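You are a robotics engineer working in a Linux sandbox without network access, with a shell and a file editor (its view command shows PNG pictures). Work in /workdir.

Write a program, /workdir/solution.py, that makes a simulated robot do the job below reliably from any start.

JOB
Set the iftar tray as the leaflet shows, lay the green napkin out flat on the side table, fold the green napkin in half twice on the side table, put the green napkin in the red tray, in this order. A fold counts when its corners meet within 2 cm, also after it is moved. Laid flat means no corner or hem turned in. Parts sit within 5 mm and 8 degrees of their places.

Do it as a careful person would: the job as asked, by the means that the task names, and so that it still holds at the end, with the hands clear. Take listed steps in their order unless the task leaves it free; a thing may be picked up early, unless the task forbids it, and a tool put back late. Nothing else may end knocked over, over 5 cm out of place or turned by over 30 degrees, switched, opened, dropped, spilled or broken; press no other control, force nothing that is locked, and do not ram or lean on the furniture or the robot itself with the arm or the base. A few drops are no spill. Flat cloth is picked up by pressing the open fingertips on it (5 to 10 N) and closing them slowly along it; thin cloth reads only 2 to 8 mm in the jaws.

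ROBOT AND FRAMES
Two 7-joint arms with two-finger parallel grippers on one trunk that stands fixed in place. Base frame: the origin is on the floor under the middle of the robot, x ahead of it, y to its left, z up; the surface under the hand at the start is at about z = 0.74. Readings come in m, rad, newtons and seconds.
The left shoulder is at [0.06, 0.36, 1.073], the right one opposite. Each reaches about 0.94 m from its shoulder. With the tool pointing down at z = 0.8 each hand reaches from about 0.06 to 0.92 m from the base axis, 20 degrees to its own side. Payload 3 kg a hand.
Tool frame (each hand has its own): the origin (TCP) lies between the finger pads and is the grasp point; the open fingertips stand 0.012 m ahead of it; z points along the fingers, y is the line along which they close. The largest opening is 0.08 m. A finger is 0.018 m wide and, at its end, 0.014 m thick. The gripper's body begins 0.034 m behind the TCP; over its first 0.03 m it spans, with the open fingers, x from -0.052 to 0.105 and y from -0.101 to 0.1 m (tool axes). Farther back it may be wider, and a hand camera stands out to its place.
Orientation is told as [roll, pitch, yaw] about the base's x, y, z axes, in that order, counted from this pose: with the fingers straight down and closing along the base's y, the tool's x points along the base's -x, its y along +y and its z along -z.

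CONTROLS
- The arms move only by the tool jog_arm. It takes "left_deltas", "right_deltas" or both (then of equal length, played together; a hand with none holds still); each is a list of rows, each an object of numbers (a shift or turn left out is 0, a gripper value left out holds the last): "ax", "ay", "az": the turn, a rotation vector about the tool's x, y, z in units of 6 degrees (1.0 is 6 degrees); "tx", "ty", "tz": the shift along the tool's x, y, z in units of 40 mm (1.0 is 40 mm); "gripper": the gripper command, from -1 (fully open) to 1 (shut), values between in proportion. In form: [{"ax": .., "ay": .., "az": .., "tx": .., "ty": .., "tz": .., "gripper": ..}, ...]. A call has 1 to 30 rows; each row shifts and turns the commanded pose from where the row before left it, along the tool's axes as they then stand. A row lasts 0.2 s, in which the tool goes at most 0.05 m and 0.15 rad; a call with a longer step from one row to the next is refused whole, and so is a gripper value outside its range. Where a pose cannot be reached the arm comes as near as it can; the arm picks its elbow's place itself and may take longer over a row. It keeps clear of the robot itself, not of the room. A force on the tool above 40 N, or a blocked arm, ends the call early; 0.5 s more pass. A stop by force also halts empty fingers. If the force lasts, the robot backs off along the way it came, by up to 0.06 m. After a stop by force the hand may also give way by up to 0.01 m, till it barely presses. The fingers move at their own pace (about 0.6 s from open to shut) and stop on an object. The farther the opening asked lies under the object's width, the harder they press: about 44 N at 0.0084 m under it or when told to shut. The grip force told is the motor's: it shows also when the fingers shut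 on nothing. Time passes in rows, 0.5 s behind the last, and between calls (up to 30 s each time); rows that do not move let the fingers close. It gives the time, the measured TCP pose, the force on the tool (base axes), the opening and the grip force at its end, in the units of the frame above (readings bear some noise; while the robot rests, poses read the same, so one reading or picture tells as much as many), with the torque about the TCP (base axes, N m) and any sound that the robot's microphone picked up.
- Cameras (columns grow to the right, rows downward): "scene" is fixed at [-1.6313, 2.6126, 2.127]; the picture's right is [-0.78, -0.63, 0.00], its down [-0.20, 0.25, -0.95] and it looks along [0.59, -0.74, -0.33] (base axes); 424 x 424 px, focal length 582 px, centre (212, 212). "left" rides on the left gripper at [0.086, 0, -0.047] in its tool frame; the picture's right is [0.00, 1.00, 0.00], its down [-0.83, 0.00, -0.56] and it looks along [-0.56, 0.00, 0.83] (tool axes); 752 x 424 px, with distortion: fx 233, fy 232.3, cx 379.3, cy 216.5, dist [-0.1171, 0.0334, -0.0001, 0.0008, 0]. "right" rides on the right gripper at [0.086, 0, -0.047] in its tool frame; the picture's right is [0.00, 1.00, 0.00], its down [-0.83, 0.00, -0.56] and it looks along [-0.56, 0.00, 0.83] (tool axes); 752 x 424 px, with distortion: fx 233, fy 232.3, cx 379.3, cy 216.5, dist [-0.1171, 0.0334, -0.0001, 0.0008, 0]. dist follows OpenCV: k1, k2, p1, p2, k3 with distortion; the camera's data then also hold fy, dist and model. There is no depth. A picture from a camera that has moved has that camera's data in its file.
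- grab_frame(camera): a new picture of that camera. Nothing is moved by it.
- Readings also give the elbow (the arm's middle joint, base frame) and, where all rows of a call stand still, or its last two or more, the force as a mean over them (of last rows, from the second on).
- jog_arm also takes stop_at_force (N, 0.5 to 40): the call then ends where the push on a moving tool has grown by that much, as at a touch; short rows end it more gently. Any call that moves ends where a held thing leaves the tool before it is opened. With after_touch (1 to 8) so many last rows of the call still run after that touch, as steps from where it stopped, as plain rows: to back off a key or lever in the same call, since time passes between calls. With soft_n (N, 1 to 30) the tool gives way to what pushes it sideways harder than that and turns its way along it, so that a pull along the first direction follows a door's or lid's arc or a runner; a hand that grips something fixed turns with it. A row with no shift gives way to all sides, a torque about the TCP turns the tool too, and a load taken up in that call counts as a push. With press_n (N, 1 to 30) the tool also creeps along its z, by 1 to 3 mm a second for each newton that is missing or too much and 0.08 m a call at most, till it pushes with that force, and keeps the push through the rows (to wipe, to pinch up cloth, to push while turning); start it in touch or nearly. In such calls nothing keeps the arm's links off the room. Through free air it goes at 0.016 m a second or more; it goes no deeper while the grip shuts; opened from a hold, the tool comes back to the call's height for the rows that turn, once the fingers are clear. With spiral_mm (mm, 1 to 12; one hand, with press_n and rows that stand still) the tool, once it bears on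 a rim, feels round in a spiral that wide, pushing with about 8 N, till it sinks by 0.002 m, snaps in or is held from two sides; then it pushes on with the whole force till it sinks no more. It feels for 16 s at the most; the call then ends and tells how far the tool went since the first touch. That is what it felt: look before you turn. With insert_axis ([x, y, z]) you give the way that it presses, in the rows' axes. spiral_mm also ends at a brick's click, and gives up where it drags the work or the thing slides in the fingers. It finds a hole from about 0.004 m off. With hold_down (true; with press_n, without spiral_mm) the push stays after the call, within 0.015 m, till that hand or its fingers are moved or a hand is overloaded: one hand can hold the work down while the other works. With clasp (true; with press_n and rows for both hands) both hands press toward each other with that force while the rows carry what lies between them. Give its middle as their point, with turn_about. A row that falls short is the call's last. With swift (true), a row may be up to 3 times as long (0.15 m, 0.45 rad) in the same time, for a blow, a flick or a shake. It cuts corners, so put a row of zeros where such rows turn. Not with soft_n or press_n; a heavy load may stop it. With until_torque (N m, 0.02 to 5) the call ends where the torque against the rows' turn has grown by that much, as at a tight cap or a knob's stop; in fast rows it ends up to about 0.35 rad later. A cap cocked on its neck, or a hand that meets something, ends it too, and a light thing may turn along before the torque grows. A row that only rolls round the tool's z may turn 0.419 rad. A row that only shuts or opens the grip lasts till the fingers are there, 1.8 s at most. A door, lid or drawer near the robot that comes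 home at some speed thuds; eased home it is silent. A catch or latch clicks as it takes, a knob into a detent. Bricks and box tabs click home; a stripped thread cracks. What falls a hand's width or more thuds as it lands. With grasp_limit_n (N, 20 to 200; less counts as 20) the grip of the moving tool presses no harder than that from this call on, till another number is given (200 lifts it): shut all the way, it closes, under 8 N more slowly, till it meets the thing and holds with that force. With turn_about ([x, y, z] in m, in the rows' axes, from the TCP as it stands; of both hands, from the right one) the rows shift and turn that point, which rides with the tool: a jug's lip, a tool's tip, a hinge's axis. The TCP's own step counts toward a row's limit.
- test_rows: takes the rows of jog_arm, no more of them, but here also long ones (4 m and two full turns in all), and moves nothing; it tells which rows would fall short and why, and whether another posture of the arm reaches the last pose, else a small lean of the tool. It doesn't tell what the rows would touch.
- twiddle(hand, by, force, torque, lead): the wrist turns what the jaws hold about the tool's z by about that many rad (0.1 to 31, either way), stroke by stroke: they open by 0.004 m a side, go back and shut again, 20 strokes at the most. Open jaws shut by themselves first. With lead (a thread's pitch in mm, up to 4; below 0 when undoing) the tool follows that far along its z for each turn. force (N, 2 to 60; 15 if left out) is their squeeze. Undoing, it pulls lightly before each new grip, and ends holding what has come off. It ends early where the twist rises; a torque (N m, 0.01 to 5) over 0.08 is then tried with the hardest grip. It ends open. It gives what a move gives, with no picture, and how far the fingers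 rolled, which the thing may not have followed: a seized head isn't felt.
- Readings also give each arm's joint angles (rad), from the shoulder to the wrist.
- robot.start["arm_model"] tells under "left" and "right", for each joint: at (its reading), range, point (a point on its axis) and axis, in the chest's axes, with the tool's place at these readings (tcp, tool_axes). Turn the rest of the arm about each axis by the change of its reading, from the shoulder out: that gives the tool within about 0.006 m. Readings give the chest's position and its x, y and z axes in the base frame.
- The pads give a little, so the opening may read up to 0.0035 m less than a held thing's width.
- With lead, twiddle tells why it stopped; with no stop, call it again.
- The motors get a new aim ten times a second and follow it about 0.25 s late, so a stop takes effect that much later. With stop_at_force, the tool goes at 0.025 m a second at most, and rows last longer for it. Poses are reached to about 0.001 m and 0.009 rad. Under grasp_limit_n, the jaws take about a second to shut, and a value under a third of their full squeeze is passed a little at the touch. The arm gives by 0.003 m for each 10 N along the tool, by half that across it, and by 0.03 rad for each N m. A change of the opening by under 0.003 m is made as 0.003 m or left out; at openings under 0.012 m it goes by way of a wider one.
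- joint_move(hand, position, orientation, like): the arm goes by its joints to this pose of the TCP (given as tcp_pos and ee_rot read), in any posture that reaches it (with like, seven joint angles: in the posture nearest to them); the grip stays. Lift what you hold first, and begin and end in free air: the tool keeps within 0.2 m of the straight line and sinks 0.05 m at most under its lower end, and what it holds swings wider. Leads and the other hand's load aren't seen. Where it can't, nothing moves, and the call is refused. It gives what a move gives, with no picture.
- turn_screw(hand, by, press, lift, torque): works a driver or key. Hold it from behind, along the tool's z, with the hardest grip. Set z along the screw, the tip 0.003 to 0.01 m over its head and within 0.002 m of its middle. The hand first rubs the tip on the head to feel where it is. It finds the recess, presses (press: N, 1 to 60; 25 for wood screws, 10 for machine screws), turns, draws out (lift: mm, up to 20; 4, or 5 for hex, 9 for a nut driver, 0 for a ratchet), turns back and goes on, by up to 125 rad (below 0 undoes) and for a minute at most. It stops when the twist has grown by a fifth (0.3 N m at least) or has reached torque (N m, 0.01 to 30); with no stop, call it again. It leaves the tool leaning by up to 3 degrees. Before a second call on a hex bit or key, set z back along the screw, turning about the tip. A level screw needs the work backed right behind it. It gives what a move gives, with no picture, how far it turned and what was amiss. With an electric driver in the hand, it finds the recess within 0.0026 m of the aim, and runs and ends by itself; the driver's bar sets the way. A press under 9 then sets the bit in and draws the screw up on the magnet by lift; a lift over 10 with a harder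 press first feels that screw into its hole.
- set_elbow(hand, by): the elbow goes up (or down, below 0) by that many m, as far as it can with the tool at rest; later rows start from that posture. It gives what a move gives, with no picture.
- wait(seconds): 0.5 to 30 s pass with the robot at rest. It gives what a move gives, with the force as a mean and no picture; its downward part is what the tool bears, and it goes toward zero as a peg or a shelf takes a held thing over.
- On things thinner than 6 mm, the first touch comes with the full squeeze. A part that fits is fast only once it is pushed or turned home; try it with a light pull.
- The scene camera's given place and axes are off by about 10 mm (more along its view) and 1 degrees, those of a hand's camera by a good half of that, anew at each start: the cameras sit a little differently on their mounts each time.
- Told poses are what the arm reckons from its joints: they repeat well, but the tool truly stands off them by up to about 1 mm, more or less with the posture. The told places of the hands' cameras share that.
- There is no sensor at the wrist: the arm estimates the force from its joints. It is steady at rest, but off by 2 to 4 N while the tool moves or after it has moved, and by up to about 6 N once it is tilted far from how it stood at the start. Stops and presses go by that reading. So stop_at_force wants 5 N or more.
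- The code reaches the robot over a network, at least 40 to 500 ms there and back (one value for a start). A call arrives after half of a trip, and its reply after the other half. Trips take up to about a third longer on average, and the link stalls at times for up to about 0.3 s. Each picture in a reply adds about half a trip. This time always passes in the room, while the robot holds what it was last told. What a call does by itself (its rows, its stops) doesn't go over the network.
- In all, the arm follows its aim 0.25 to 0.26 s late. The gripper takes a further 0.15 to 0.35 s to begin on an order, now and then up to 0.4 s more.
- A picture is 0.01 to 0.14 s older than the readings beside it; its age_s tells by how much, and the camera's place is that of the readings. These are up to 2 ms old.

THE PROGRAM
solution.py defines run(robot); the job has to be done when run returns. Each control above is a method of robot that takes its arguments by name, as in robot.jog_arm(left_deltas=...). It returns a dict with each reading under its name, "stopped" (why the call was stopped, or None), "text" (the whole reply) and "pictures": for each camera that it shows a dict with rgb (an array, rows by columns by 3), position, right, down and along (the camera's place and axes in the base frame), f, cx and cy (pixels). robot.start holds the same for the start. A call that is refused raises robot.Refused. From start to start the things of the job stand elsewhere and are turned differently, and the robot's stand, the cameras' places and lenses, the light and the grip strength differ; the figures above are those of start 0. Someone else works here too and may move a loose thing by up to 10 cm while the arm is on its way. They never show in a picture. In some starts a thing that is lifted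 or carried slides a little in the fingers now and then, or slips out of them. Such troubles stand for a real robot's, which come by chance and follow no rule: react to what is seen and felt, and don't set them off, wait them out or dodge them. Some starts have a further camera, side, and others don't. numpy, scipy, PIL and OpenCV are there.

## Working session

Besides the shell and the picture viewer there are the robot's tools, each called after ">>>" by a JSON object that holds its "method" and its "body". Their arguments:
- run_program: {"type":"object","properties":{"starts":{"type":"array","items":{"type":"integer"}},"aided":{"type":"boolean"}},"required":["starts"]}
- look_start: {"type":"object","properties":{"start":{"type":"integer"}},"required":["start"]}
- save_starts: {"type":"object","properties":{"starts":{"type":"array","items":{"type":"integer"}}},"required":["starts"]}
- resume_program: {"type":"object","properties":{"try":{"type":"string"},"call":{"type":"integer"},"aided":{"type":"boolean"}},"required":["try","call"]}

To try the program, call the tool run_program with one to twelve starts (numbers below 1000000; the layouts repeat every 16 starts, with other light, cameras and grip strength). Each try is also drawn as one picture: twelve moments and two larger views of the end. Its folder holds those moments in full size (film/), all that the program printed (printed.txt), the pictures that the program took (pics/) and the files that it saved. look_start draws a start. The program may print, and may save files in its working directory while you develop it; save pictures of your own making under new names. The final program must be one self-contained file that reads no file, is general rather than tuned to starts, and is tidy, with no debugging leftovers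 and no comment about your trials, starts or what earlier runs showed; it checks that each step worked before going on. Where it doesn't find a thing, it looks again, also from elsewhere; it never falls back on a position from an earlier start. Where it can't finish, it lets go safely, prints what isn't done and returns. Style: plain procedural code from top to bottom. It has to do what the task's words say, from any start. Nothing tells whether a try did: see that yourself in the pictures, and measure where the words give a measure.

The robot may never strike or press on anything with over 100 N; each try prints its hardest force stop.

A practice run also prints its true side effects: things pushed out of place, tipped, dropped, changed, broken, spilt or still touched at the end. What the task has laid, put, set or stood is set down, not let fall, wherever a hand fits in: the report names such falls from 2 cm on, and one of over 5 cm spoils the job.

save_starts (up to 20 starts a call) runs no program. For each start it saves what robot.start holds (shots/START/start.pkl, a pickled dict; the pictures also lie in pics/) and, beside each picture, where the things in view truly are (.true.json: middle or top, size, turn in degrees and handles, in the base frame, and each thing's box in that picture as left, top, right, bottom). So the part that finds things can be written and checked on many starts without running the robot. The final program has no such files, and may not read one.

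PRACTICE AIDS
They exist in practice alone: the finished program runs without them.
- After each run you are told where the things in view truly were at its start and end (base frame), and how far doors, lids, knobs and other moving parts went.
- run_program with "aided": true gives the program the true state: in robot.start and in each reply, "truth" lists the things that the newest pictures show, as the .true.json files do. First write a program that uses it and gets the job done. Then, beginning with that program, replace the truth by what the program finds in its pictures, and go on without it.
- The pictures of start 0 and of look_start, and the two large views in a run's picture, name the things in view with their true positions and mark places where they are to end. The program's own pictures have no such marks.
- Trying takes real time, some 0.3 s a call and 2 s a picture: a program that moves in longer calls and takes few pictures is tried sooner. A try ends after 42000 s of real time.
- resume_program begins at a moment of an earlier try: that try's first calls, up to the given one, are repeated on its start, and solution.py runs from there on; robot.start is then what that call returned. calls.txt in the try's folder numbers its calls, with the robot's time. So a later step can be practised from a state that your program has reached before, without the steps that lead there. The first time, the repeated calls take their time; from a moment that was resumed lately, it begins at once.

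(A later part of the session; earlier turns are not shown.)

```bash
cd /workdir; wc -l src/*.py; cat src/j_cloth.py
```

```text
   216 src/a_motion.py
    91 src/b_camera.py
   124 src/c_tray.py
   268 src/d_room.py
   305 src/e_parts.py
   382 src/f_setting.py
   127 src/h_napkin.py
   139 src/i_air.py
   398 src/j_cloth.py
    16 src/k_run.py
  2066 total


# ---------------------------------------------------------------- handling cloth

NAPKIN_TURNS = 30     # how often the napkin is looked at and worked on, at most
PINCH_GAP = 0.04
PINCH_Z = TABLE_Z + TIP + 0.005
TOWARD_ROBOT = direction(180)
LEFTWARD = direction(90)
# Stances of a pair of hands: the yaw against their way and the pitch, of the left and of the right one.
FACING = ((90, -25), (-90, -20))
FACING_FLIPPED = ((-90, 25), (-90, -20))
ALIKE = ((-90, 0), (-90, 0))
# Ways of drawing hanging cloth down onto the table: distance still to go, height, and the hands' roll.
FLAT_LAY = ((0.29, 0.32, 20), (0.25, 0.28, 20), (0.12, 0.13, 20), (0.03, 0.045, 20), (0.0, 0.03, 20))
HALF_LAY = ((0.23, 0.18, 25), (0.22, 0.15, 25), (0.18, 0.138, 25), (0.145, 0.128, 25), (0.1, 0.11, 25),
            (0.055, 0.08, 20), (0.02, 0.045, 12), (0.0, 0.028, 5))
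# The folded napkin's way: part of the way to the tray and height; then distance beyond the middle of its place, and height.
BRUSH = ((0.15, 0.885), (0.35, 0.868), (0.55, 0.85), (0.75, 0.82), (1, 0.805))
OVER_RIM = ((-0.08, 0.805), (-0.03, 0.785), (0.03, 0.775), (0.048, 0.774))


def holds_cloth(hand):
    return 0.0011 < gap(hand) < 0.012


def shut_on_cloth(hand):
    jog({hand: [{"gripper": grip_value(0.022)}, {"gripper": 1.0}, {}]}, grasp_limit_n=200)
    return holds_cloth(hand)


def hover(hand, place, axes):
    """Bring the open fingers over a place on the napkin, and make sure that it still lies under both."""
    travel(hand, (place + 0.05 * UP, axes), 0.86, PINCH_GAP)
    view = look(hand)
    tips = [raised(place[:2] + side * 0.027 * axes[:2, 1] + 0.007 * circle(8), place[2] - TIP) for side in (1, -1)]
    require(sample(cloth_pixels(view), project(view, tips)).mean(1).min() > 0.8, "the napkin is no longer where it was seen")


def pinch(poses):
    """Press the open fingertips on the cloth, close them along it and lift a little."""
    for hand in poses:
        hover(hand, *poses[hand])
    follow({hand: [(place + rise * UP, axes) for rise in (0.012, 0.005, 0.0)] for hand, (place, axes) in poses.items()}, step=0.015)
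    closing = [{"gripper": grip_value(opening)} for opening in (0.033, 0.026, 0.019, 0.012, 0.0)]
    jog({hand: [{}] * 4 + closing + [{}] for hand in poses}, press_n=7, grasp_limit_n=200)
    follow({hand: [(place + 0.02 * UP, axes)] for hand, (place, axes) in poses.items()}, step=0.007)
    require(all(holds_cloth(hand) for hand in poses), "the pinch took no cloth")


def rolled(axes, way, roll):
    """The axes with the wrist leaned along way."""
    return turn(np.cross(UP, at(way, 0)), roll) @ axes


def pair(middle, way, span, z, stance, roll=0.0):
    """Poses of both hands, span apart on a line across way."""
    return {hand: (at(middle - side * left_of(way) * span / 2, z), rolled(attitude(heading(way) + yaw, pitch), way, roll))
            for hand, side, (yaw, pitch) in zip(HANDS, (1, -1), stance)}


def laying(end, span, stance, profile):
    """The steps of both hands along a profile, with less roll where an upright hand's wrist would have to bend back too far."""
    steps = []
    for back, height, most in profile:
        for roll in np.linspace(most, 0, 11):
            poses = pair(end - back * TOWARD_ROBOT, TOWARD_ROBOT, span, TABLE_Z + height, stance, roll)
            if stance != ALIKE or all(wrist_of(hand, *poses[hand])[2] > -17 for hand in HANDS):
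                break
        steps.append(poses)
    return steps


def free_around(points):
    """How far these places on the table keep from its edges, the tray and the leaflet."""
    front, left = S["table"]
    beyond = np.vstack([np.abs(within(S["tray"], points)) - TRAY_HALF, np.abs(within(S["leaflet"], points) - [0, 0.1]) - [0.215, 0.1]])
    apart = np.linalg.norm(np.maximum(beyond, 0), axis=1) + np.minimum(beyond.max(1), 0)
    return min(points[:, 0].min() - front, left - points[:, 1].max(), apart.min())


def best_end(width, span, stance, profile):
    """Where beside the tray a lay of cloth of this width should end, to leave cloth and arms the most room."""
    swept = np.array(list(itertools.product(np.linspace(0, profile[0][0] + 0.01, 7), np.linspace(-width / 2, width / 2, 7))))

    def room(end):
        steps = laying(end, span, stance, (profile[0], profile[-1])) + [pair(end + [0.05, 0], TOWARD_ROBOT, 0.24, PINCH_Z, ALIKE)]
        reach = min(reach_margin(hand, *poses[hand]) for poses in steps for hand in HANDS)
        return min(free_around(end + swept), reach + 0.015, 0.04) + 0.1 * reach - 0.05 * end[1]

    def passes_tray(end):
        low = np.linspace(profile[-1], np.add(profile[-1], (0.18, 0, 0)), 7)
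        return all(clearance(*poses["right"], PINCH_GAP) > 0.012 for poses in laying(end, span + 0.04, stance, low))

    ends = sorted(plan_grid([0.25, S["tray"][1] + 0.2], [0.46, S["tray"][1] + 0.46], 0.0125).reshape(-1, 2), key=room, reverse=True)
    return next(filter(passes_tray, ends), ends[0])


def flat_end():
    return best_end(0.32, 0.267, FACING, FLAT_LAY)


def let_go(hand, opening, shift):
    """Open the fingers a little, draw them off the cloth by shift, and rise."""
    set_fingers(hand, opening)
    place, axes = pose(hand)
    follow({hand: [(place + at(shift, 0.03), axes), (place + at(shift, 0.05), axes), in_reach(hand, at(place, 0.96), axes)]}, step=0.025)


# ---------------------------------------------------------------- spreading the napkin

HANGING = np.array([0.5, 0.18])       # where both hands can work on the napkin in the air
HANGING_Z = 1.36
WING_GAP = 0.038
# Where to pinch it first: from a corner along the hem and inward, and what that is worth.
PINCH_SPOTS = ((0.057, 0.027, 0), (0.044, 0.027, -0.04), (0.057, 0.057, -0.15), (0.087, 0.027, -0.15), (0.087, 0.057, -0.3))


def watching(aside):
    """The right hand's pose for looking at the hanging napkin, so many degrees round it."""
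    return at(HANGING + 0.2 * direction(aside - 81), 1.12), attitude(100 + aside, -65)


def grips_on(hand, napkin):
    """Poses in which the hand can pinch the napkin near a corner, with both fingertips well on the cloth and off the tray's rim.

    Places where one layer lies flat come first, those that have been tried before come late."""
    spots = []
    for rank, (corner, diagonal) in enumerate(corners_of(napkin)):
        for (along, inward, worth), side in itertools.product(PINCH_SPOTS, (1, -1)):
            hem, across = direction(diagonal - 45 * side), direction(diagonal + 45 * side)
            xy = corner + along * hem + inward * across
            tips = xy + np.outer([-0.027, 0.027], hem)
            in_tray = (np.abs(within(S["tray"], tips)) < TRAY_HALF - 0.025).all()
            if min(depth_in(napkin, tip) for tip in tips) > 0.013 and (in_tray or free_around(tips) > 0.025):
                worth += evenness(napkin, xy, heading(hem)) - 0.22 * min(rank, 2) - 0.2 * tries_near(xy)
                spots.append((worth, at(xy, PINCH_Z + in_tray * (TRAY_Z - TABLE_Z)), heading(across)))
    for _, place, yaw in sorted(spots, key=lambda spot: -spot[0]):
        for pitch, more in itertools.product((0, -12, 12, -22, 22), (0, 180)):
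            axes = attitude(yaw + more, pitch)
            if reach_margin(hand, place, axes) > 0.005 and clearance(place, axes, PINCH_GAP) > 0.008:
                yield place, axes


def lift_napkin(hand, napkin):
    """Pinch the napkin and lift it till it hangs. Tells whether this hand had room for that."""
    place, axes = next(grips_on(hand, napkin), (None, None))
    if place is None:
        return False
    S["tried"].append(place[:2])
    park(other(hand))
    pinch({hand: (place, axes)})
    clear = place[:2] + 0.4 * (napkin["middle"] - place[:2])
    follow({hand: [in_reach(hand, at(clear, 0.95), axes), in_reach(hand, at(clear, 1.15), attitude(60 if hand == "right" else -60, -30))]})
    require(holds_cloth(hand), "the napkin slipped out")
    return True


def fingers_up(twist, pitch=-160):
    return axes_of([twist, *angles_of("left", attitude(-110, pitch))[1:]])


def take_lowest_corner():
    """Take the hanging napkin's lowest corner with the left hand, and let it hang from that."""
    follow({"right": [(at(HANGING, 1.28), attitude(60, -45)), (at(HANGING, 1.55), attitude(60, -70))]})
    beside, below = at(HANGING + [0.06, 0.2], 1.2), at(HANGING + [0.05, 0.045], 1.165)
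    follow({"left": [(beside + [-0.05, 0.1, 0], attitude(-110, -50)), (beside, attitude(-110, -100))]}, opening=MAX_GAP)
    views = [look("left")]
    for twist in (-170, -110, -50, 10):
        move("left", below + 0.07 * at(unit(fingers_up(twist)[:2, 0]), 0), fingers_up(twist))
        views.append(look("left"))
    found = lowest_tip(views, pose("right")[0] + [0.02, 0.02, 0])
    require(found and found[0][2] < 1.38, "no corner of the napkin hangs free")
    tip, way, plane = found
    lower = max(tip[2] - 1.27, 0) * UP
    move("right", pose("right")[0] - lower, step=0.02)
    tip, span = tip - lower, min(np.linalg.norm(pose("right")[0] + lower - tip) - 0.03, 0.25)
    twist = min(range(-140, 40, 3), key=lambda a: abs(fingers_up(a)[:2, 1] @ direction(plane)))
    follow({"left": [(tip - 0.045 * UP, fingers_up(twist)), (tip + 0.02 * way, fingers_up(twist))]}, step=0.03)
    require(shut_on_cloth("left"), "the left hand missed the corner")
    level = pose("right")[1]
    middle = at(HANGING, 1.33)
    follow({"left": [(middle + span * np.array([0, 0.48, -0.24]), fingers_up(twist, -90)), (middle + [0, 0.48 * span, 0], attitude(-65))],
            "right": [(middle + span * np.array([0, -0.24, 0.4]), level), (middle - [0, 0.52 * span, 0], level)]}, step=0.03)
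    set_fingers("right", MAX_GAP)
    move("right", middle - [0, 0.21, 0])
    swing_to("right", *watching(0), like=[0.6, 0.02, -0.2, 2.14, 1.28, 1.19, -2.06])


def turn_and_watch():
    """Turn the hanging napkin before the right camera. Gives the views as if the camera had gone round it."""
    views = []
    for yaw, aside in np.linspace((-215, 25), (85, -25), 15):
        follow(by_hand([{"left": (at(HANGING, HANGING_Z), attitude(yaw)), "right": watching(aside)}] * (3 if views else 16)))
        view = look("right")
        clear_pixels(view)
        back = turn(UP, -angles_of("left", pose("left")[1])[0])
        views.append(dict(view, tool=(back @ (view["tool"][0] - pose("left")[0]), back @ view["tool"][1])))
    return views


def wing_grasps(views):
    """Ways to take a side corner: cost, the left hand's yaw for it and its yaw once the hem is uncurled, the corner and its wing."""
    hull = hull_of(views, [-0.12, -0.12, -0.34], [0.12, 0.12, -0.2], 0.008)
    for worth, corner, wing in side_corners(views):
        sense = np.sign(np.cross(wing, corner)[2])
        flipped, curl = divmod((sense * heading(-wing) - 45) % 360, 180)
        uncurled = 90 if flipped else -90
        beside = np.vstack([corner, hull[np.abs(hull[:, 2] - corner[2] - 0.016) < 0.025]])
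        for askew, twisted in itertools.product(range(-40, 41, 5), (0, -360, 360)):
            yaw = uncurled + 10 - sense * (curl + 45) + askew + twisted
            jut = ((corner - beside)[:, :2] @ direction(100 - yaw)).max()
            if worth > 0.2 and -220 <= yaw <= 88:
                cost = max(jut - 0.012, 0) / 0.04 + (askew / 70) ** 2 + abs(twisted) / 600 - min(worth, 0.8)
                yield cost, yaw, np.clip(uncurled + twisted, -90, 90), corner, wing


def take_side_corner():
    """Take a corner next to the one that the left hand holds with the right hand. Gives the left yaw that uncurls the hem."""
    for _ in range(2):
        grasps = list(wing_grasps(turn_and_watch()))
        require(grasps, "no side corner of the napkin hangs free")
        _, yaw, uncurled, corner, wing = min(grasps, key=lambda grasp: grasp[0])
        follow(by_hand([{"left": (at(HANGING, HANGING_Z), attitude(yaw)), "right": watching(0)}] * 12))
        place = pose("left")[0] + turn(UP, yaw) @ (corner + 0.015 * wing - 0.016 * unit(corner))
        axes = attitude(100, -100)
        before = place - 0.08 * at(direction(100 + wrap(heading(wing) + yaw - 100) / 2), 0)
        move("right", before, axes, opening=WING_GAP)
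        move("right", place, axes, step=0.02)
        if shut_on_cloth("right"):
            return uncurled
        follow({"right": [(before, axes), watching(0)]}, opening=MAX_GAP)
    raise RuntimeError("the right hand missed the side corner")


def lay_flat(uncurled):
    """Stretch the hem between the two hands, and draw the napkin down onto the table behind it."""
    (top, axes), low = pose("left"), pose("right")[0]
    span, yaw = np.linalg.norm(top - low), angles_of("left", axes)[0]
    steps, end, stance = [], flat_end(), FACING if uncurled < 0 else FACING_FLIPPED
    for part in np.linspace(0, 1, 7)[1:]:
        middle = (1 - part) * (top + low) / 2 + part * np.array([0.54, end[1], 1.14])
        half = unit((1 - part) * unit(top - low) + [0, part, 0]) * span / 2
        steps.append({"left": (middle + half, axes_of([yaw + part * (uncurled - yaw), -25 * part, 0])),
                      "right": (middle - half, attitude(100 - 10 * part, -100 + 80 * part))})
    follow(by_hand(steps))
    require(all(holds_cloth(hand) for hand in HANDS), "a corner slipped out")
    follow(by_hand(laying(end, span, stance, FLAT_LAY)), step=0.023)
    jog({hand: [{"gripper": grip_value(0.06)}] for hand in HANDS})
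    follow(by_hand(laying(end, span + 0.05, stance, ((-0.015, 0.06, 20), (-0.015, 0.08, 20), (0.05, 0.14, 0), (0.05, 0.24, 0)))), step=0.03)


def trail_down(hand):
    """Lay the napkin that hangs from this hand on the table, its lowest corner trailing where the right hand reaches it, and let go."""
    axes = attitude(-60) if hand == "left" else attitude(60, -35)
    start, end = flat_end() + [[0.17, -0.11], [0.02, 0.1 if hand == "left" else 0]]
    if pose(hand)[0][2] > 0.95:
        profile = ((0, 1.2), (0, 1.12), (0.47, 0.92), (0.87, 0.79), (1, 0.768))
        follow({hand: [in_reach(hand, at(start + part * (end - start), z), axes) for part, z in profile]}, step=0.04)
    else:
        move(hand, at(pose(hand)[0], 0.775), step=0.025)
    let_go(hand, 0.06, 0.015 * unit(end - start))


def spread(napkin):
    """Lay the napkin out flat, or else bring it where the right hand can take it."""
    if lift_napkin("right", napkin):
        take_lowest_corner()
        lay_flat(take_side_corner())
    else:
        require(lift_napkin("left", napkin), "there is no room to pinch the napkin")
        trail_down("left")


# ---------------------------------------------------------------- folding the napkin, and putting it in the tray

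def fold_line(napkin, ends, way):
    """Middle, way and span for a pair of hands on the napkin's middle line, the left hand near ends[0]."""
    left, right = (halfway(napkin, xy, way) for xy in ends)
    return (left + right) / 2, left_of(unit(left - right)), np.linalg.norm(left - right)


def fold_once(napkin):
    """Pinch the middle line, lift it till both halves hang together, and lay them down."""
    edge, way, width = edge_toward(napkin, TOWARD_ROBOT)
    middle, way, span = fold_line(napkin, edge - way * width / 2 + np.outer([-0.12, 0.12], left_of(way)), way)
    end = best_end(0.31, span, ALIKE, HALF_LAY)
    pinch(pair(middle, way, span, PINCH_Z, ALIKE))
    follow(by_hand([pair(middle, way, span, 0.92, ALIKE, 10)] + laying(end, span, ALIKE, HALF_LAY)), step=0.023)
    require(all(holds_cloth(hand) for hand in HANDS), "the fold slipped out")


def fold_again():
    """Carry the left hand's end of the folded edge in an arc over the napkin, to where the right hand let go of the other."""
    middle, radius = (pose("left")[0] + pose("right")[0]) / 2, np.linalg.norm(pose("left")[0] - pose("right")[0]) / 2
    let_go("right", 0.02, 0.004 * TOWARD_ROBOT)
    park("right")
    path = []
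    for angle in range(10, 181, 10):
        rise = np.interp(angle, [0, 30, 80, 140, 180], [0, 0.053, 0.08, 0.045, 0])
        path.append((middle + at(np.sqrt(radius ** 2 - rise ** 2) * direction(90 - angle), rise), attitude(90 - angle)))
    follow({"left": path}, step=0.02)
    let_go("left", 0.02, 0.004 * TOWARD_ROBOT)


def slide_over_edge(napkin):
    """Press the fingertips on the folded napkin and slide it till the crease of its second fold juts over the table's edge."""
    edge, outward, width = edge_toward(napkin, LEFTWARD)
    start = edge - outward * width / 2
    goal = np.array([np.clip(start[0], 0.45, 0.55), S["table"][1] + 0.03 - width / 2])
    path = [(at(start + part * (goal - start), PINCH_Z), attitude(-45 + part * (90 - heading(outward)))) for part in np.linspace(0, 1, 16)]
    hover("left", *path[0])
    move("left", *path[0], step=0.015)
    require(not jog({"left": [{}] * 5 + [row_between(a, b) for a, b in zip(path, path[1:])]}, press_n=7), "the napkin did not slide")
    let_go("left", PINCH_GAP, (0, 0))


def take_crease():
    """Raise the jutting crease on one finger, take all its layers by their faces, and lift the napkin till it hangs."""
    x = pose("left")[0][0]

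    def beside(out, z, roll=75):
        return np.array([x, S["table"][1] + out, z]), rolled(attitude(0), LEFTWARD, roll)

    follow({"left": [beside(0.06, 0.85)]}, opening=0.07)
    follow({"left": [beside(0.06, 0.733), beside(0.009, 0.733), beside(0.011, 0.772)]}, step=0.015)
    jog({"left": [{"gripper": grip_value(opening)} for opening in (0.055, 0.04)]})
    require(shut_on_cloth("left"), "the fingers missed the crease")
    follow({"left": [beside(0.0, 0.82, 50), beside(-0.04, 0.87, 20), beside(-0.08, 0.92, 0)]}, step=0.024)


def way_into_tray(start):
    """Poses that draw the hanging napkin along the table and over the rim into the tray's free end, clear of the parts; and their way."""
    way = min((direction(S["tray"][2] + more) for more in (0, 90, 180)), key=lambda w: w[1])
    for aside, roll in itertools.product((0, -0.01, -0.018), (15, 5)):
        middle = placed(S["tray"], FREE_END + [aside, -0.003])
        places = [at(start + part * (middle - 0.2 * way - start), z) for part, z in BRUSH]
        places += [at(middle + along * way, z) for along, z in OVER_RIM]
        path = [in_reach("left", place, rolled(attitude(heading(way) + 90), way, roll)) for place in places]
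        if min(clearance(place + ahead * at(way, 0), axes, 0.02, ("tray",)) for place, axes in path for ahead in (0, 0.012)) > 0.008:
            return path, way
    raise RuntimeError("the hand finds no way into the tray")


def put_in_tray(napkin):
    """Take the folded napkin by its crease and draw it into the tray: the drag keeps its layers together."""
    slide_over_edge(napkin)
    take_crease()
    path, way = way_into_tray(pose("left")[0][:2])
    follow({"left": path}, step=0.02)
    let_go("left", 0.02, 0.012 * way)


def free_the_hands():
    """After a step on the napkin broke off: put down what is held, and take both hands away."""
    holding = [hand for hand in HANDS if holds_cloth(hand)]
    if len(holding) == 2 and pose("left")[0][2] < 0.95:
        attempt(follow, {hand: [(at(pose(hand)[0], 0.78), pose(hand)[1])] for hand in HANDS}, step=0.025)
        holding = []
    empty = [hand for hand in HANDS if hand not in holding[:1]]
    for hand in empty:
        if pose(hand)[0][2] < 0.765:
            attempt(move, hand, at(pose(hand)[0], 0.77), step=0.015)
        set_fingers(hand, 0.05)
    attempt(follow, {hand: [(pose(hand)[0] - 0.06 * pose(hand)[1][:, 2], pose(hand)[1])] for hand in empty})
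    for hand in empty:
        attempt(park, hand)
    for hand in holding[:1]:
        attempt(trail_down, hand)


def see_to_napkin(done):
    """Look at the napkin and do what comes next with it, till it lies folded in the tray. Keeps account in done."""
    mishaps, middle = 0, flat_end() + [0.13, -0.05]
    for _ in range(NAPKIN_TURNS):
        try:
            park("right")
            napkin = see_napkin(middle)
            middle = flat_end() + [0.13, 0]
            done -= {FOLD}
            if LAY in done and lies_folded(napkin) and mishaps < 3:
                done.add(FOLD)
                if (np.abs(within(S["tray"], napkin["outline"])) < TRAY_HALF).all():
                    done.add(PUT)
                    return
                put_in_tray(napkin)
                middle = placed(S["tray"], FREE_END)
            elif lies_flat(napkin) and mishaps < 3:
                done.add(LAY)
                fold_once(napkin)
                fold_again()
            else:
                mishaps = 0
                spread(napkin)
        except (RuntimeError, S["robot"].Refused) as trouble:
            print(f"A step with the napkin broke off: {trouble}.")
            mishaps += 1
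            free_the_hands()
```

```bash
cd /workdir; sed -n 60,112p exp/common.py; cat src/f_setting.py
```

```text
        if after: after(r,*a)
        return r
    globals()[name]=g
def true_room():
    T=[t for t in tr('red tray') if 'centre' in t][0]; note_tray(np.r_[T['centre'][:2],T['yaw']])
    L=tr('iftar tray leaflet')[0]; note_leaflet(np.r_[placed(np.r_[L['centre'][:2],L['yaw']],[0,-0.096]),L['yaw']])
    tb=tr('side table')[0]['top']; S['table']=(tb[0]-0.409,tb[1]+0.6185); S['wall']=tb[1]-0.61
RUNNO=int(os.path.basename(os.getcwd())[:3]) if 'start' in os.getcwd() else -1
def seen(n,*a):
    F,sd,ms=rectangle_of(n); print('   area',round(n['area']/0.09,3),n['whole'],F.round(3),(sd*1000).round(),(ms*1000).round())
    if tr('green napkin'):
        C,c=nap(); print('   dist',sorted(int(1000*np.linalg.norm(a-b)) for a,b in itertools.combinations(C,2)))
def rel(r,*a):
    if tr('green napkin'):
        C=np.array(tr('green napkin')[0]['own_corners']); print('   rel',((C-pose('left')[0])@turn(UP,angles_of('left',pose('left')[1])[0])*1000).round().astype(int).tolist())
def spy_cloth():
    spy('see_napkin',seen); spy('pinch',lambda r,P,*a:[rep(h,'   ') for h in P]); spy('lowest_tip',lambda *a:tr('green napkin') and nap()); wrapf('side_corners',cands)
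    spy('shut_on_cloth',lambda r,h:rep(h,'   '))
    for n in ('lift_napkin','take_lowest_corner','take_side_corner','lay_flat','fold_once','fold_again','draw_into_tray','free_the_hands'): spy(n,lambda *a,n=n:keep(n+str(S['robot'].n)))
def jts(tag=''):
    print('   joints',tag,*[np.round(S['reading'][h+'_joint angles'],2) for h in HANDS],*[np.round(S['reading'][h+'_elbow'],2) for h in HANDS])
def held(way,tag=''):
    C=np.array(tr('green napkin')[0]['own_corners']); m=(pose('left')[0]+pose('right')[0])/2
    L=np.column_stack([(C-m)[:,:2]@way,(C-m)[:,:2]@left_of(way),C[:,2]-TABLE_Z])
    print('  ',tag,'call',S['robot'].n,'h',int(1000*(m[2]-TABLE_Z)),(L*1000).round().astype(int).tolist(),'top',tr('green napkin')[0]['top_z'],[gap(h) for h in HANDS])
NAME={'cover':'glass cover','bowl':'date bowl','coaster':'steel coaster','date':'date','glass':'tea glass'}
MID={'cover':0.0075,'bowl':-0.0125,'coaster':-0.008,'date':0,'glass':-0.044}
def show(p):
    k=p['kind']; m=p['centre']+p['axis']*MID[k]; o=f"{k[:4]} {p.get('match',0):.2f} {m.round(3)} "
    if not tr(NAME[k]): return o+f"{tilt_of(p):.0f}"
    T=min(tr(NAME[k]),key=lambda t:np.linalg.norm(m-t['centre']))
    return o+f"e{np.round((m-T['centre'])*1000).astype(int)} {tilt_of(p):.0f}/{T['tilt']}"+(f" y{wrap(heading(p['axis'])-T['yaw']-(90 if k=='glass' else 0),180):.0f}" if k=='date' or tilt_of(p)>60 else '')
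def tray_truth():
    T=[t for t in tr('red tray') if 'centre' in t]
    if not T: return
    F=np.r_[T[0]['centre'][:2],T[0]['yaw']]; o=[]
    for k in NAME:
        for t in tr(NAME[k]):
            e=(within(F,t['centre'][:2])-(BOWL_RING if k in('bowl','date') else GLASS_RING))*1000
            if abs(e).max()<60: o.append(f"{k[:4]} {e.round(1)} z{t['centre'][2]} t{t['tilt']}"+(f" y{wrap(t['yaw']-F[2]-90,180):.0f}" if k=='date' else ''))
    print('TRUE',' | '.join(o))
def wrapf(name,after):
    f=globals()[name]
    def g(*a,**k):
        r=f(*a,**k); after(r,*a); return r
    g.__name__=name; globals()[name]=g
def slim(name):
    cut=lambda p:dict(p,views=[{k:x for k,x in v.items() if k not in('lines','clear','yellowness')} for v in p.get('views',[])[:3]])
    pickle.dump(dict({k:v for k,v in S.items() if k not in('robot','reading','t0','npic')},loose=[cut(p) for p in S['loose']],set=[dict(p,views=[]) for p in S['set']]),open(f'{name}.pkl','wb'))
def spy_elbow():
    wrapf('elbow_keeps_off_wall',lambda r,rows:r or print('   ELBOW NO',S['robot'].n,len(rows),np.round(S['reading']['right_joint angles'],2),[f.name for f in traceback.extract_stack()][-7:-3]))
    wrapf('swing_to',lambda *a:jts('swung'))
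def spy_tray():


# ---------------------------------------------------------------- setting the tray with the right hand

LEAFLET_ORDER = ("coaster", "glass", "cover", "bowl", "date", "date", "date")
STANDS_ON = {"glass": "coaster", "cover": "glass", "date": "bowl"}
DATE_PLACES = (0.0, 0.02, -0.02)      # side by side in the bowl, toward the glass
DATE_IN_HAND = np.array([0.0, 0.0, 0.0085])
YAWS = range(0, 360, 15)
# Circles that make up each part: how far along its axis, and their radius.
PROFILE = {"coaster": ((0, 0.03), (-0.016, 0.027)),
           "glass": np.linspace((0, 0.029), (-0.088, 0.024), 9),
           "cover": ((-0.009, 0.025), (0, 0.031), (0.005, 0.018), (0.024, 0.007)),
           "bowl": ((0, 0.042), (0, 0.039), (-0.004, 0.038), (-0.008, 0.0365), (-0.025, 0.034)),
           "date": ((-0.017, 0.004), (-0.009, 0.008), (0, 0.009), (0.009, 0.008), (0.017, 0.004))}
# For each way of gripping: the opening to come with, and the least and the most that the jaws read on the part.
JAWS = {"coaster": (0.08, 0.05, 0.064), "glass": (0.08, 0.054, 0.062), "cover": (0.044, 0.009, 0.02), "bowl": (0.026, 0.0012, 0.008),
        "date": (0.05, 0.029, 0.038), "date across": (0.031, 0.012, 0.026), "date askew": (0.046, 0.012, 0.038),
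        "glass across": (0.076, 0.045, 0.062)}


def points_of(part):
    ring = circle(72) @ crosswise(part["axis"], np.array([0.6, 0.5, 0.62]))
    return np.vstack([part["centre"] + along * part["axis"] + radius * ring for along, radius in PROFILE[part["kind"]]])


def note_parts(*more):
    S["obstacles"]["parts"] = np.vstack([np.zeros((0, 3))] + [points_of(part) for part in (*S["loose"], *S["set"], *more)])


def look_closer(part, views=()):
    """The part as two close views show it near the pose it was last known in, or None if it is not there."""
    views, middle = list(views), middle_of(part)
    for more in (50, -20, 100):
        if len(views) < 2:
            views += filter(None, [look_at("right", middle, bearing("right", middle) + more, 30, 0.2)])
    require(views, f"there is no room to look at the {part['kind']}")
    if part["kind"] == "date" and surface_z(middle) != TRAY_Z:
        part = best_of(views, "date", *resting_poses("date", middle[:2]))
    part = measured(views, part)
    return part if is_there(part) and part["match"] > 0.19 else None


def survey(spots, kinds):
    """Look down on these spots (x, y and the way to look) for the board and for the parts of these kinds that are not yet set."""
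    views = list(filter(None, [look_at("right", at(spot, BOARD_Z), spot[2], 30, 0.28) for spot in spots]))
    require(views, "there is no room to look for the parts")
    board = None if "board" in S else find_board(views)
    if board is not None:
        S["board"] = board
        S["obstacles"]["board"] = raised(placed(board, plan_grid(-BOARD_HALF, BOARD_HALF + 0.001, 0.005).reshape(-1, 2)), BOARD_Z - 0.003)
    S["loose"] = [part for part in S["loose"] if part["kind"] not in kinds]
    for kind in kinds:
        missing = LEAFLET_ORDER[len(S["set"]):].count(kind)
        if missing:
            found = find_parts(views, kind, S["loose"] + S["set"], 3 if kind == "glass" else missing)
            sure = (look_closer(part) if kind == "glass" and part["match"] < 0.32 else part for part in found)
            S["loose"] += itertools.islice(filter(None, sure), missing)
            note_parts()


def loose_parts(kind):
    """The parts of this kind that lie about, looked for where the last one was lost and then from ever new places."""
    if "lost at" in S:
        xy = S.pop("lost at")
        survey([np.r_[xy, bearing("right", xy) + more] for more in (-20, 40, 100)], [kind])
    for spots in (((-0.15, -0.24, 80), (0.02, -0.34, 80), (0.17, -0.3, 80)),
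                  ((0.12, -0.12, 70), (0.0, 0.0, 60), (-0.1, -0.16, 60)),
                  ((-0.1, -0.38, 20), (0.05, -0.22, 0), (0.2, -0.42, 10))):
        if all(part["kind"] != kind for part in S["loose"]):
            survey(np.array(spots) + at(S["tray"], 0), ("cover", "bowl", "coaster", "date", "glass"))
    found = [part for part in S["loose"] if part["kind"] == kind]
    require(found, f"no {kind} is to be seen")
    return found


def tipped(axis, slope):
    """The least turn that gives this axis that slope in degrees."""
    return turn(np.cross(axis, UP), slope - np.degrees(np.arcsin(np.clip(axis[2], -1, 1))))


def grips_of(part, how, pitch=0.0):
    """Poses in which the hand may grip the part in this way, each with how much less it is liked."""
    centre, axis = part["centre"], part["axis"]
    along = heading(axis)
    if how == "glass across":
        return [((middle_of(part) + slide * axis + 0.005 * UP, attitude(along + more, lean, roll)), abs(lean) + abs(roll) + 1000 * abs(slide))
                for more, lean, roll, slide in itertools.product((0, 180), (0, -15, 15), (0, -15, 15), (0, -0.015, 0.015, -0.028, 0.028))]
    if how in ("date across", "date askew"):
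        turns = [(attitude(along + more, lean), abs(wrap(more, 180)) + 2 * abs(lean)) for more in YAWS for lean in (0, -24, 24, -38, 38)
                 if how == "date askew" or abs(wrap(more, 180)) <= 30]
        return [((centre - rise * axes[:, 2] + slide * axes[:, 0], axes), askew / 3 + 3000 * (abs(slide) + rise))
                for axes, askew in turns for rise in (0.0075, 0.01) for slide in (0, -0.005, 0.005)]
    if how == "date":
        leans = [(pitch + facets * DATE_FACET + off, 2 * abs(off)) for facets in (-1, 0, 1) for off in (0, -8, 8)]
        turns = [(attitude(along + more, lean), abs(lean) + dislike) for more in (90, -90) for lean, dislike in leans if abs(lean) < 46]
        return [((centre - axes @ DATE_IN_HAND, axes), dislike) for axes, dislike in turns if tilt_of(part) < 12]
    if on_its_side(part):
        return [((centre - 0.016 * axis, attitude(along, lean)), 55 - lean) for lean in (55, 48)]
    level = tipped(axis, 90).T
    if how == "bowl":
        walls = [(level @ attitude(yaw), side, lean) for yaw in YAWS for side in (1, -1) for lean in (16, 6)]
        return [((centre + side * 0.04 * axes[:, 1], turn(axes[:, 0], side * lean) @ axes), 32 - 2 * lean) for axes, side, lean in walls]
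    rise = {"coaster": 0.0, "glass": -0.012, "cover": 0.022}[how]
    return [((centre + (rise + shallow) * axis, level @ attitude(yaw, lean)), abs(lean) + 3000 * shallow)
            for yaw in YAWS for lean in (0, -14, 14) for shallow in (0.0, 0.004)]


def ease(goal, opening):
    """How much room hand and arm have in this pose, and how little the wrist is twisted. Below 0 there is no room."""
    wrist, twist, bend = wrist_of("right", *goal)
    tips = goal[0] + np.vstack([box_corners(*box.T) for box in hand_boxes(opening)[:2]]) @ goal[1].T
    room = min(clearance(*goal, opening, ("held",)) - S["margin"], tips[:, 2].min() - TABLE_Z - 0.001,
               reach_margin("right", *goal) + 0.03, np.linalg.norm(wrist[:2]) - FOLDED_ARM, 0.001 * (bend + 22))
    return room if room < 0 else 0.05 + min(room, 0.012) + 0.1 * min(reach_margin("right", *goal), 0.03) - 0.012 * (twist / 120) ** 2


def backed(goal, distance):
    return goal[0] - distance * goal[1][:, 2], goal[1]


def lifted(goal, height):
    return goal[0] + height * UP, goal[1]


def ranked(grips, opening):
    """The poses among the grips that leave room, the easiest first."""
    eased = [(ease(goal, opening), dislike, goal) for goal, dislike in grips]
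    return [goal for room, _, goal in sorted(eased, key=lambda e: 0.0004 * e[1] - e[0]) if room > 0]


def with_room_at_seat(part, grips):
    """Those of the grips round an upright part with which it can also be put on its seat, liked the more the easier that is."""
    kind = part["kind"]
    there = grips_of(dict(part, centre=seat_of(kind), axis=UP), kind)
    rooms = np.reshape([ease(goal, JAWS[kind][0]) for goal, _ in there], (len(YAWS), -1)).max(0)
    return [(goal, dislike - 2500 * room) for (goal, dislike), room in zip(grips, itertools.cycle(rooms)) if room > 0]


def come_near(goals, near, opening):
    """Take the hand to the pose near the first of the goals that the arm reaches, and give that goal, or None."""
    for goal in goals[:10]:
        path = route("right", near(goal), 0.0, opening)
        if feasible({"right": path + [goal]}):
            follow({"right": path}, step=0.035 if S["held"] else 0.045, opening=None if S["held"] else opening)
            return goal
    return None


def most_like(goals, goal):
    require(goals, "the hand finds no room")
    return min(goals, key=lambda g: np.linalg.norm(g[0] - goal[0]) + 0.1 * np.linalg.norm(g[1] - goal[1]))


def in_hand():
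    """The held part in the base frame, after a check that the jaws still read its width."""
    held, (place, axes) = S["held"], pose("right")
    require(JAWS[held["how"]][1] < gap("right") < JAWS[held["how"]][2], f"the {held['kind']} is not in the fingers")
    return dict(held, centre=place + axes @ held["centre"], axis=axes @ held["axis"])


def note_held(part):
    place, axes = pose("right")
    S["held"] = dict(part, centre=(part["centre"] - place) @ axes, axis=part["axis"] @ axes)


def take(part, how, pitch=0.0):
    """Look at the part once more from just above it, grip it and lift it. Tells whether there was room for this grip."""
    kind, opening = part["kind"], JAWS[how][0]
    note_parts()
    grips = grips_of(part, how, pitch)
    goals = ranked(grips if kind == "date" or on_its_side(part) else with_room_at_seat(part, grips), opening)
    note_parts(part)
    straighten("right")
    goal = come_near(goals, lambda g: backed(g, 0.065 if kind == "glass" else 0.05), opening)
    if goal is None:
        return False
    view = look("right")
    require(is_there(measured([view], part)), f"the {kind} is no longer where it was seen")
    part = measured([view, view], part, part["views"])
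    note_parts()
    goal = most_like([grip for grip, _ in grips_of(part, how, pitch) if ease(grip, opening) > -0.004], goal)
    follow({"right": [backed(goal, 0.04), goal]}, step=0.003 if kind == "date" else 0.005, stop_at_force=8)
    set_fingers("right", 0.0, grasp_limit_n=20 if kind == "date" else 25)
    closing = pose("right")[1][:, 1] * (how != "bowl")
    note_held(dict(part, how=how, origin=goal, centre=part["centre"] - closing * ((part["centre"] - pose("right")[0]) @ closing)))
    in_hand()
    move("right", *lifted(goal, 0.035), step=0.015)
    return True


def ways_to_put(centre, slope):
    """Poses of the hand that bring the held part's own point to centre, its axis at that slope."""
    level = pose("right")[1] if S["held"]["kind"] == "date" else tipped(in_hand()["axis"], slope) @ pose("right")[1]
    return [(centre - axes @ S["held"]["centre"], axes) for axes in (turn(UP, yaw) @ level for yaw in YAWS)]


def set_down(goal, leeway=0.012):
    """Lower the held part to goal or till it touches, let it go and draw the hand back."""
    move("right", *lifted(goal, 0.022), step=0.015)
    kind = in_hand()["kind"]
    jog(rows_along({"right": [lifted(goal, height) for height in (0.004, 0.002, 0.001, 0.0)]}, 0.004), stop_at_force=7)
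    in_hand()
    require(pose("right")[0][2] < goal[0][2] + leeway, f"the {kind} met something on its way down")
    set_fingers("right", min(gap("right") + (0.006 if kind == "date" else 0.016), MAX_GAP))
    S["held"] = None
    move("right", *backed(pose("right"), 0.055), step=0.015)


def look_after(part):
    """The part as it is seen, from where the hand stands and from above, near the pose in which it was let go."""
    note_parts(part)
    S["lost at"] = middle_of(part)[:2]
    seen = look_closer(part, [look("right")])
    require(seen, f"the {part['kind']} is not where it was let go")
    return seen


def lay_ready(part, pitch):
    """Move a lying glass or a date, that cannot be gripped as its place needs, to a spot where it can."""
    kind = part["kind"]
    require(any(take(part, how) for how in JAWS if how.startswith(kind + " ")), f"the hand finds no room at the {kind}")
    if kind == "glass":
        middle, slope = at(placed(S["tray"], [0, -0.03]), TRAY_Z + GLASS_LYING), np.degrees(GLASS_SLOPE)
    else:
        spots = placed(S.get("board", S["tray"]), plan_grid([-0.1, -0.04], [0.101, 0.041], 0.02).reshape(-1, 2))
        spot = max(spots, key=lambda xy: min(np.linalg.norm(S["obstacles"]["parts"][:, :2] - xy, axis=1).min(), 0.09)
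                   - 0.5 * abs(np.linalg.norm(xy - SHOULDER["right"][:2]) - 0.42) + 0.2 * np.linalg.norm(xy - seat_of("cover")[:2]))
        middle, slope = at(spot, surface_z(spot) + HEIGHT[kind] + 0.001 + 0.008 * abs(in_hand()["axis"][2])), 0

    def laid(axes):
        axis = axes @ S["held"]["axis"]
        axis = tipped(axis, slope) @ axis
        return {"kind": kind, "axis": axis, "centre": middle + axis * (HEIGHT[kind] / 2 if kind == "glass" else 0)}

    goals = [(laid(axes)["centre"] - axes @ S["held"]["centre"], axes) for _, axes in ways_to_put(middle, slope)]
    after = [max(ease(grip, JAWS[kind][0]) - 0.0004 * dislike for grip, dislike in grips_of(laid(goal[1]), kind, pitch)) for goal in goals]
    opening = gap("right") + 0.016
    goal = come_near(ranked([(g, -2500 * room) for g, room in zip(goals, after) if room > 0], opening), lambda g: lifted(g, 0.035), opening)
    require(goal, f"the hand finds no room to lay the {kind} down")
    part = laid(goal[1])
    set_down(goal)
    S["loose"].append(look_after(part))


def seat_of(kind):
    """Where the next part of this kind belongs."""
    ring = placed(S["tray"], BOWL_RING if kind in ("bowl", "date") else GLASS_RING)
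    below = next((part["centre"][:2] for part in S["set"] if part["kind"] == STANDS_ON.get(kind)), ring)
    seat = at(below + np.clip((ring - below) / 2, -0.0008, 0.0008), SEAT_Z[kind])
    if kind != "date":
        return seat
    free = [seat + at(along * direction(S["tray"][2]), 0) for along in DATE_PLACES]
    for date in S["set"][LEAFLET_ORDER.index(kind):]:
        del free[np.linalg.norm(free - date["centre"], axis=1).argmin()]
    return free[0]


def over_bowl(offset):
    """Poses, as low as the fingers get, that hold a date over its place: they do not fit between it and the bowl's wall."""
    goals, seat = [], seat_of("date")
    for (more, pitch), roll in itertools.product(((0, 0), (0, -8), (0, -16), (180, 24), (180, 30), (180, 36)), (0, -7, 7)):
        axes = attitude(S["tray"][2] + more, pitch, roll)
        poses = ((seat + height * UP - axes @ offset, axes) for height in np.arange(0.009, 0.024, 0.0005))
        goals += itertools.islice((p for p in poses if clearance(*p, 0.041, ("held",)) > 0.0015), 1)
    goals = [goal for goal in goals if min(ease(lifted(goal, height), 0.04) for height in (0.012, 0.02, 0.03)) > 0]
    return sorted(goals, key=lambda goal: goal[0][2] + 0.1 * abs(goal[1][2, 1]) + 0.005 * (wrist_of("right", *goal)[1] / 110) ** 4)


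def check_seat(view, kind):
    """Measure in this view what the part is to sit on. Tells whether that is still there."""
    if kind not in STANDS_ON:
        return kind == "bowl" or len(ring_pixels(view, seat_of(kind)[:2], 0.004)) > 20
    step = LEAFLET_ORDER.index(STANDS_ON[kind])
    below = refine([view], dict(S["set"][step], axis=UP), (0.002, 0.002, 0), 0)
    if below["match"] < 0.17:
        del S["set"][step:]
        return False
    if np.linalg.norm(below["centre"] - S["set"][step]["centre"]) > 0.0025:
        S["set"][step] = below
        note_parts()
    return True


def ways_to_seat(kind):
    if kind == "date":
        return over_bowl(S["held"]["centre"])
    return ranked([(goal, 0) for goal in ways_to_put(seat_of(kind), 90)], min(gap("right") + 0.016, MAX_GAP))


def bring_to_seat(kind):
    """Carry the held part over its seat, look at both once more, and set it down."""
    for _ in range(3):
        goal = come_near(ways_to_seat(kind), lambda g: lifted(g, 0.045), gap("right"))
        require(goal, f"the hand finds no room at the seat of the {kind}")
        view = look("right")
        if kind != "date":
            note_held(refine([view], in_hand(), (0, 0, 0.002), 0))
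        if check_seat(view, kind):
            set_down(most_like(ways_to_seat(kind), goal), 0.006 if kind == "glass" else 0.012)
            return
        require(kind == "coaster" and find_tray("right"), f"the seat of the {kind} is no longer where it was")
    raise RuntimeError("the tray does not keep still")


def roll_aside(date, way):
    """Roll the first date, that has not stayed in the bowl's middle, on to the place at that side with the shut fingertips."""
    middle, axes = seat_of("date"), over_bowl(DATE_IN_HAND)[0][1]
    corners = box_corners([-0.009, 0.009], [0], [TIP]) @ axes.T
    edge = corners[(corners @ way).argmax()]
    start, end = [(at(xy - behind * way - edge, SEAT_Z["date"] - 0.002 - corners[:, 2].min()), axes)
                  for xy, behind in ((date["centre"], 0.015), (middle + DATE_PLACES[1] * way, 0.0115))]
    note_parts(date)
    require(come_near([start], lambda g: backed(g, 0.05), 0.0), "the hand finds no room over the bowl")
    follow({"right": [start, end]}, step=0.002, stop_at_force=6)
    move("right", *backed(end, 0.055), step=0.015)
    return look_after(dict(date, centre=middle + DATE_PLACES[1] * way))


def set_next_part():
    """Do what comes next for the leaflet's next part, and count it as set once it is seen in its place."""
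    kind, pitch = LEAFLET_ORDER[len(S["set"])], 0.0
    if kind == "date":
        goals = over_bowl(DATE_IN_HAND)
        require(goals, "the hand finds no room over the bowl")
        pitch = wrap(np.degrees(np.arcsin(goals[0][1][2, 0])), DATE_FACET)
    part = max(loose_parts(kind), key=lambda p: reach_margin("right", p["centre"], attitude(45)) + 5 * p["centre"][2] - tries_near(p["centre"]))
    tries = tries_near(part["centre"])
    S["tried"].append(part["centre"][:2])
    S["lost at"], S["margin"] = middle_of(part)[:2], max(0.004 - 0.001 * tries, 0.001)
    S["loose"] = [other_part for other_part in S["loose"] if other_part is not part]
    part = tries and look_closer(part) or part
    if take(part, kind, pitch):
        bring_to_seat(kind)
        seat, row = seat_of(kind), at(direction(S["tray"][2]), 0)
        part = look_after({"kind": kind, "centre": seat, "axis": np.cross(UP, row) if kind == "date" else UP})
        off = at(part["centre"] - seat, 0)
        if len(S["set"]) == LEAFLET_ORDER.index("date") and abs(off @ row) > 0.004:
            part = roll_aside(part, np.sign(off @ row) * row)
        if np.linalg.norm(off) < 0.003 and tilt_of(part) < 7 or kind == "date":
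            S["set"].append(dict(part, centre=at(part["centre"], seat[2])))
        else:
            S["loose"].append(part)
    else:
        require(kind == "date" or on_its_side(part), f"the hand finds no room at the {kind}")
        lay_ready(part, pitch)
    del S["lost at"]
    note_parts()


def put_back():
    """After a step on the tray broke off: set a part that is still held back where it was, and rise."""
    attempt(move, "right", *lifted(pose("right"), 0.04), step=0.007)
    if S["held"] and gap("right") < 0.0012:
        S["lost at"] = pose("right")[0][:2]
    elif S["held"]:
        come_near([S["held"]["origin"]], lambda g: lifted(g, 0.035), gap("right"))
        jog(rows_along({"right": [(at(pose("right")[0], S["held"]["origin"][0][2]), pose("right")[1])]}, 0.005), stop_at_force=7)
        set_fingers("right", min(gap("right") + 0.016, MAX_GAP))
        attempt(move, "right", *backed(pose("right"), 0.055), step=0.015)
    S["held"] = None
    attempt(move, "right", *in_reach("right", at(pose("right")[0], max(pose("right")[0][2], 0.88)), pose("right")[1]))


def set_tray():
    """Set the parts in the leaflet's order. Tells whether all of them were set."""
    for _ in range(24):
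        if len(S["set"]) < len(LEAFLET_ORDER) and not attempt(set_next_part):
            put_back()
    return len(S["set"]) == len(LEAFLET_ORDER)


def look_round():
    """Find tray, leaflet and table, and measure how both cameras sit on the hands."""
    move("left", [0.45, pose("left")[0][1] + 0.2, 1.07])
    require(find_tray("right"), "the tray is not to be seen")
    require(locate_leaflet("right"), "the leaflet is not to be seen")
    park("right")
    views = calibrate("left", [])
    require(measure_table(), "the table's edges are not to be seen")
    park("left")
    calibrate("right", views)
```

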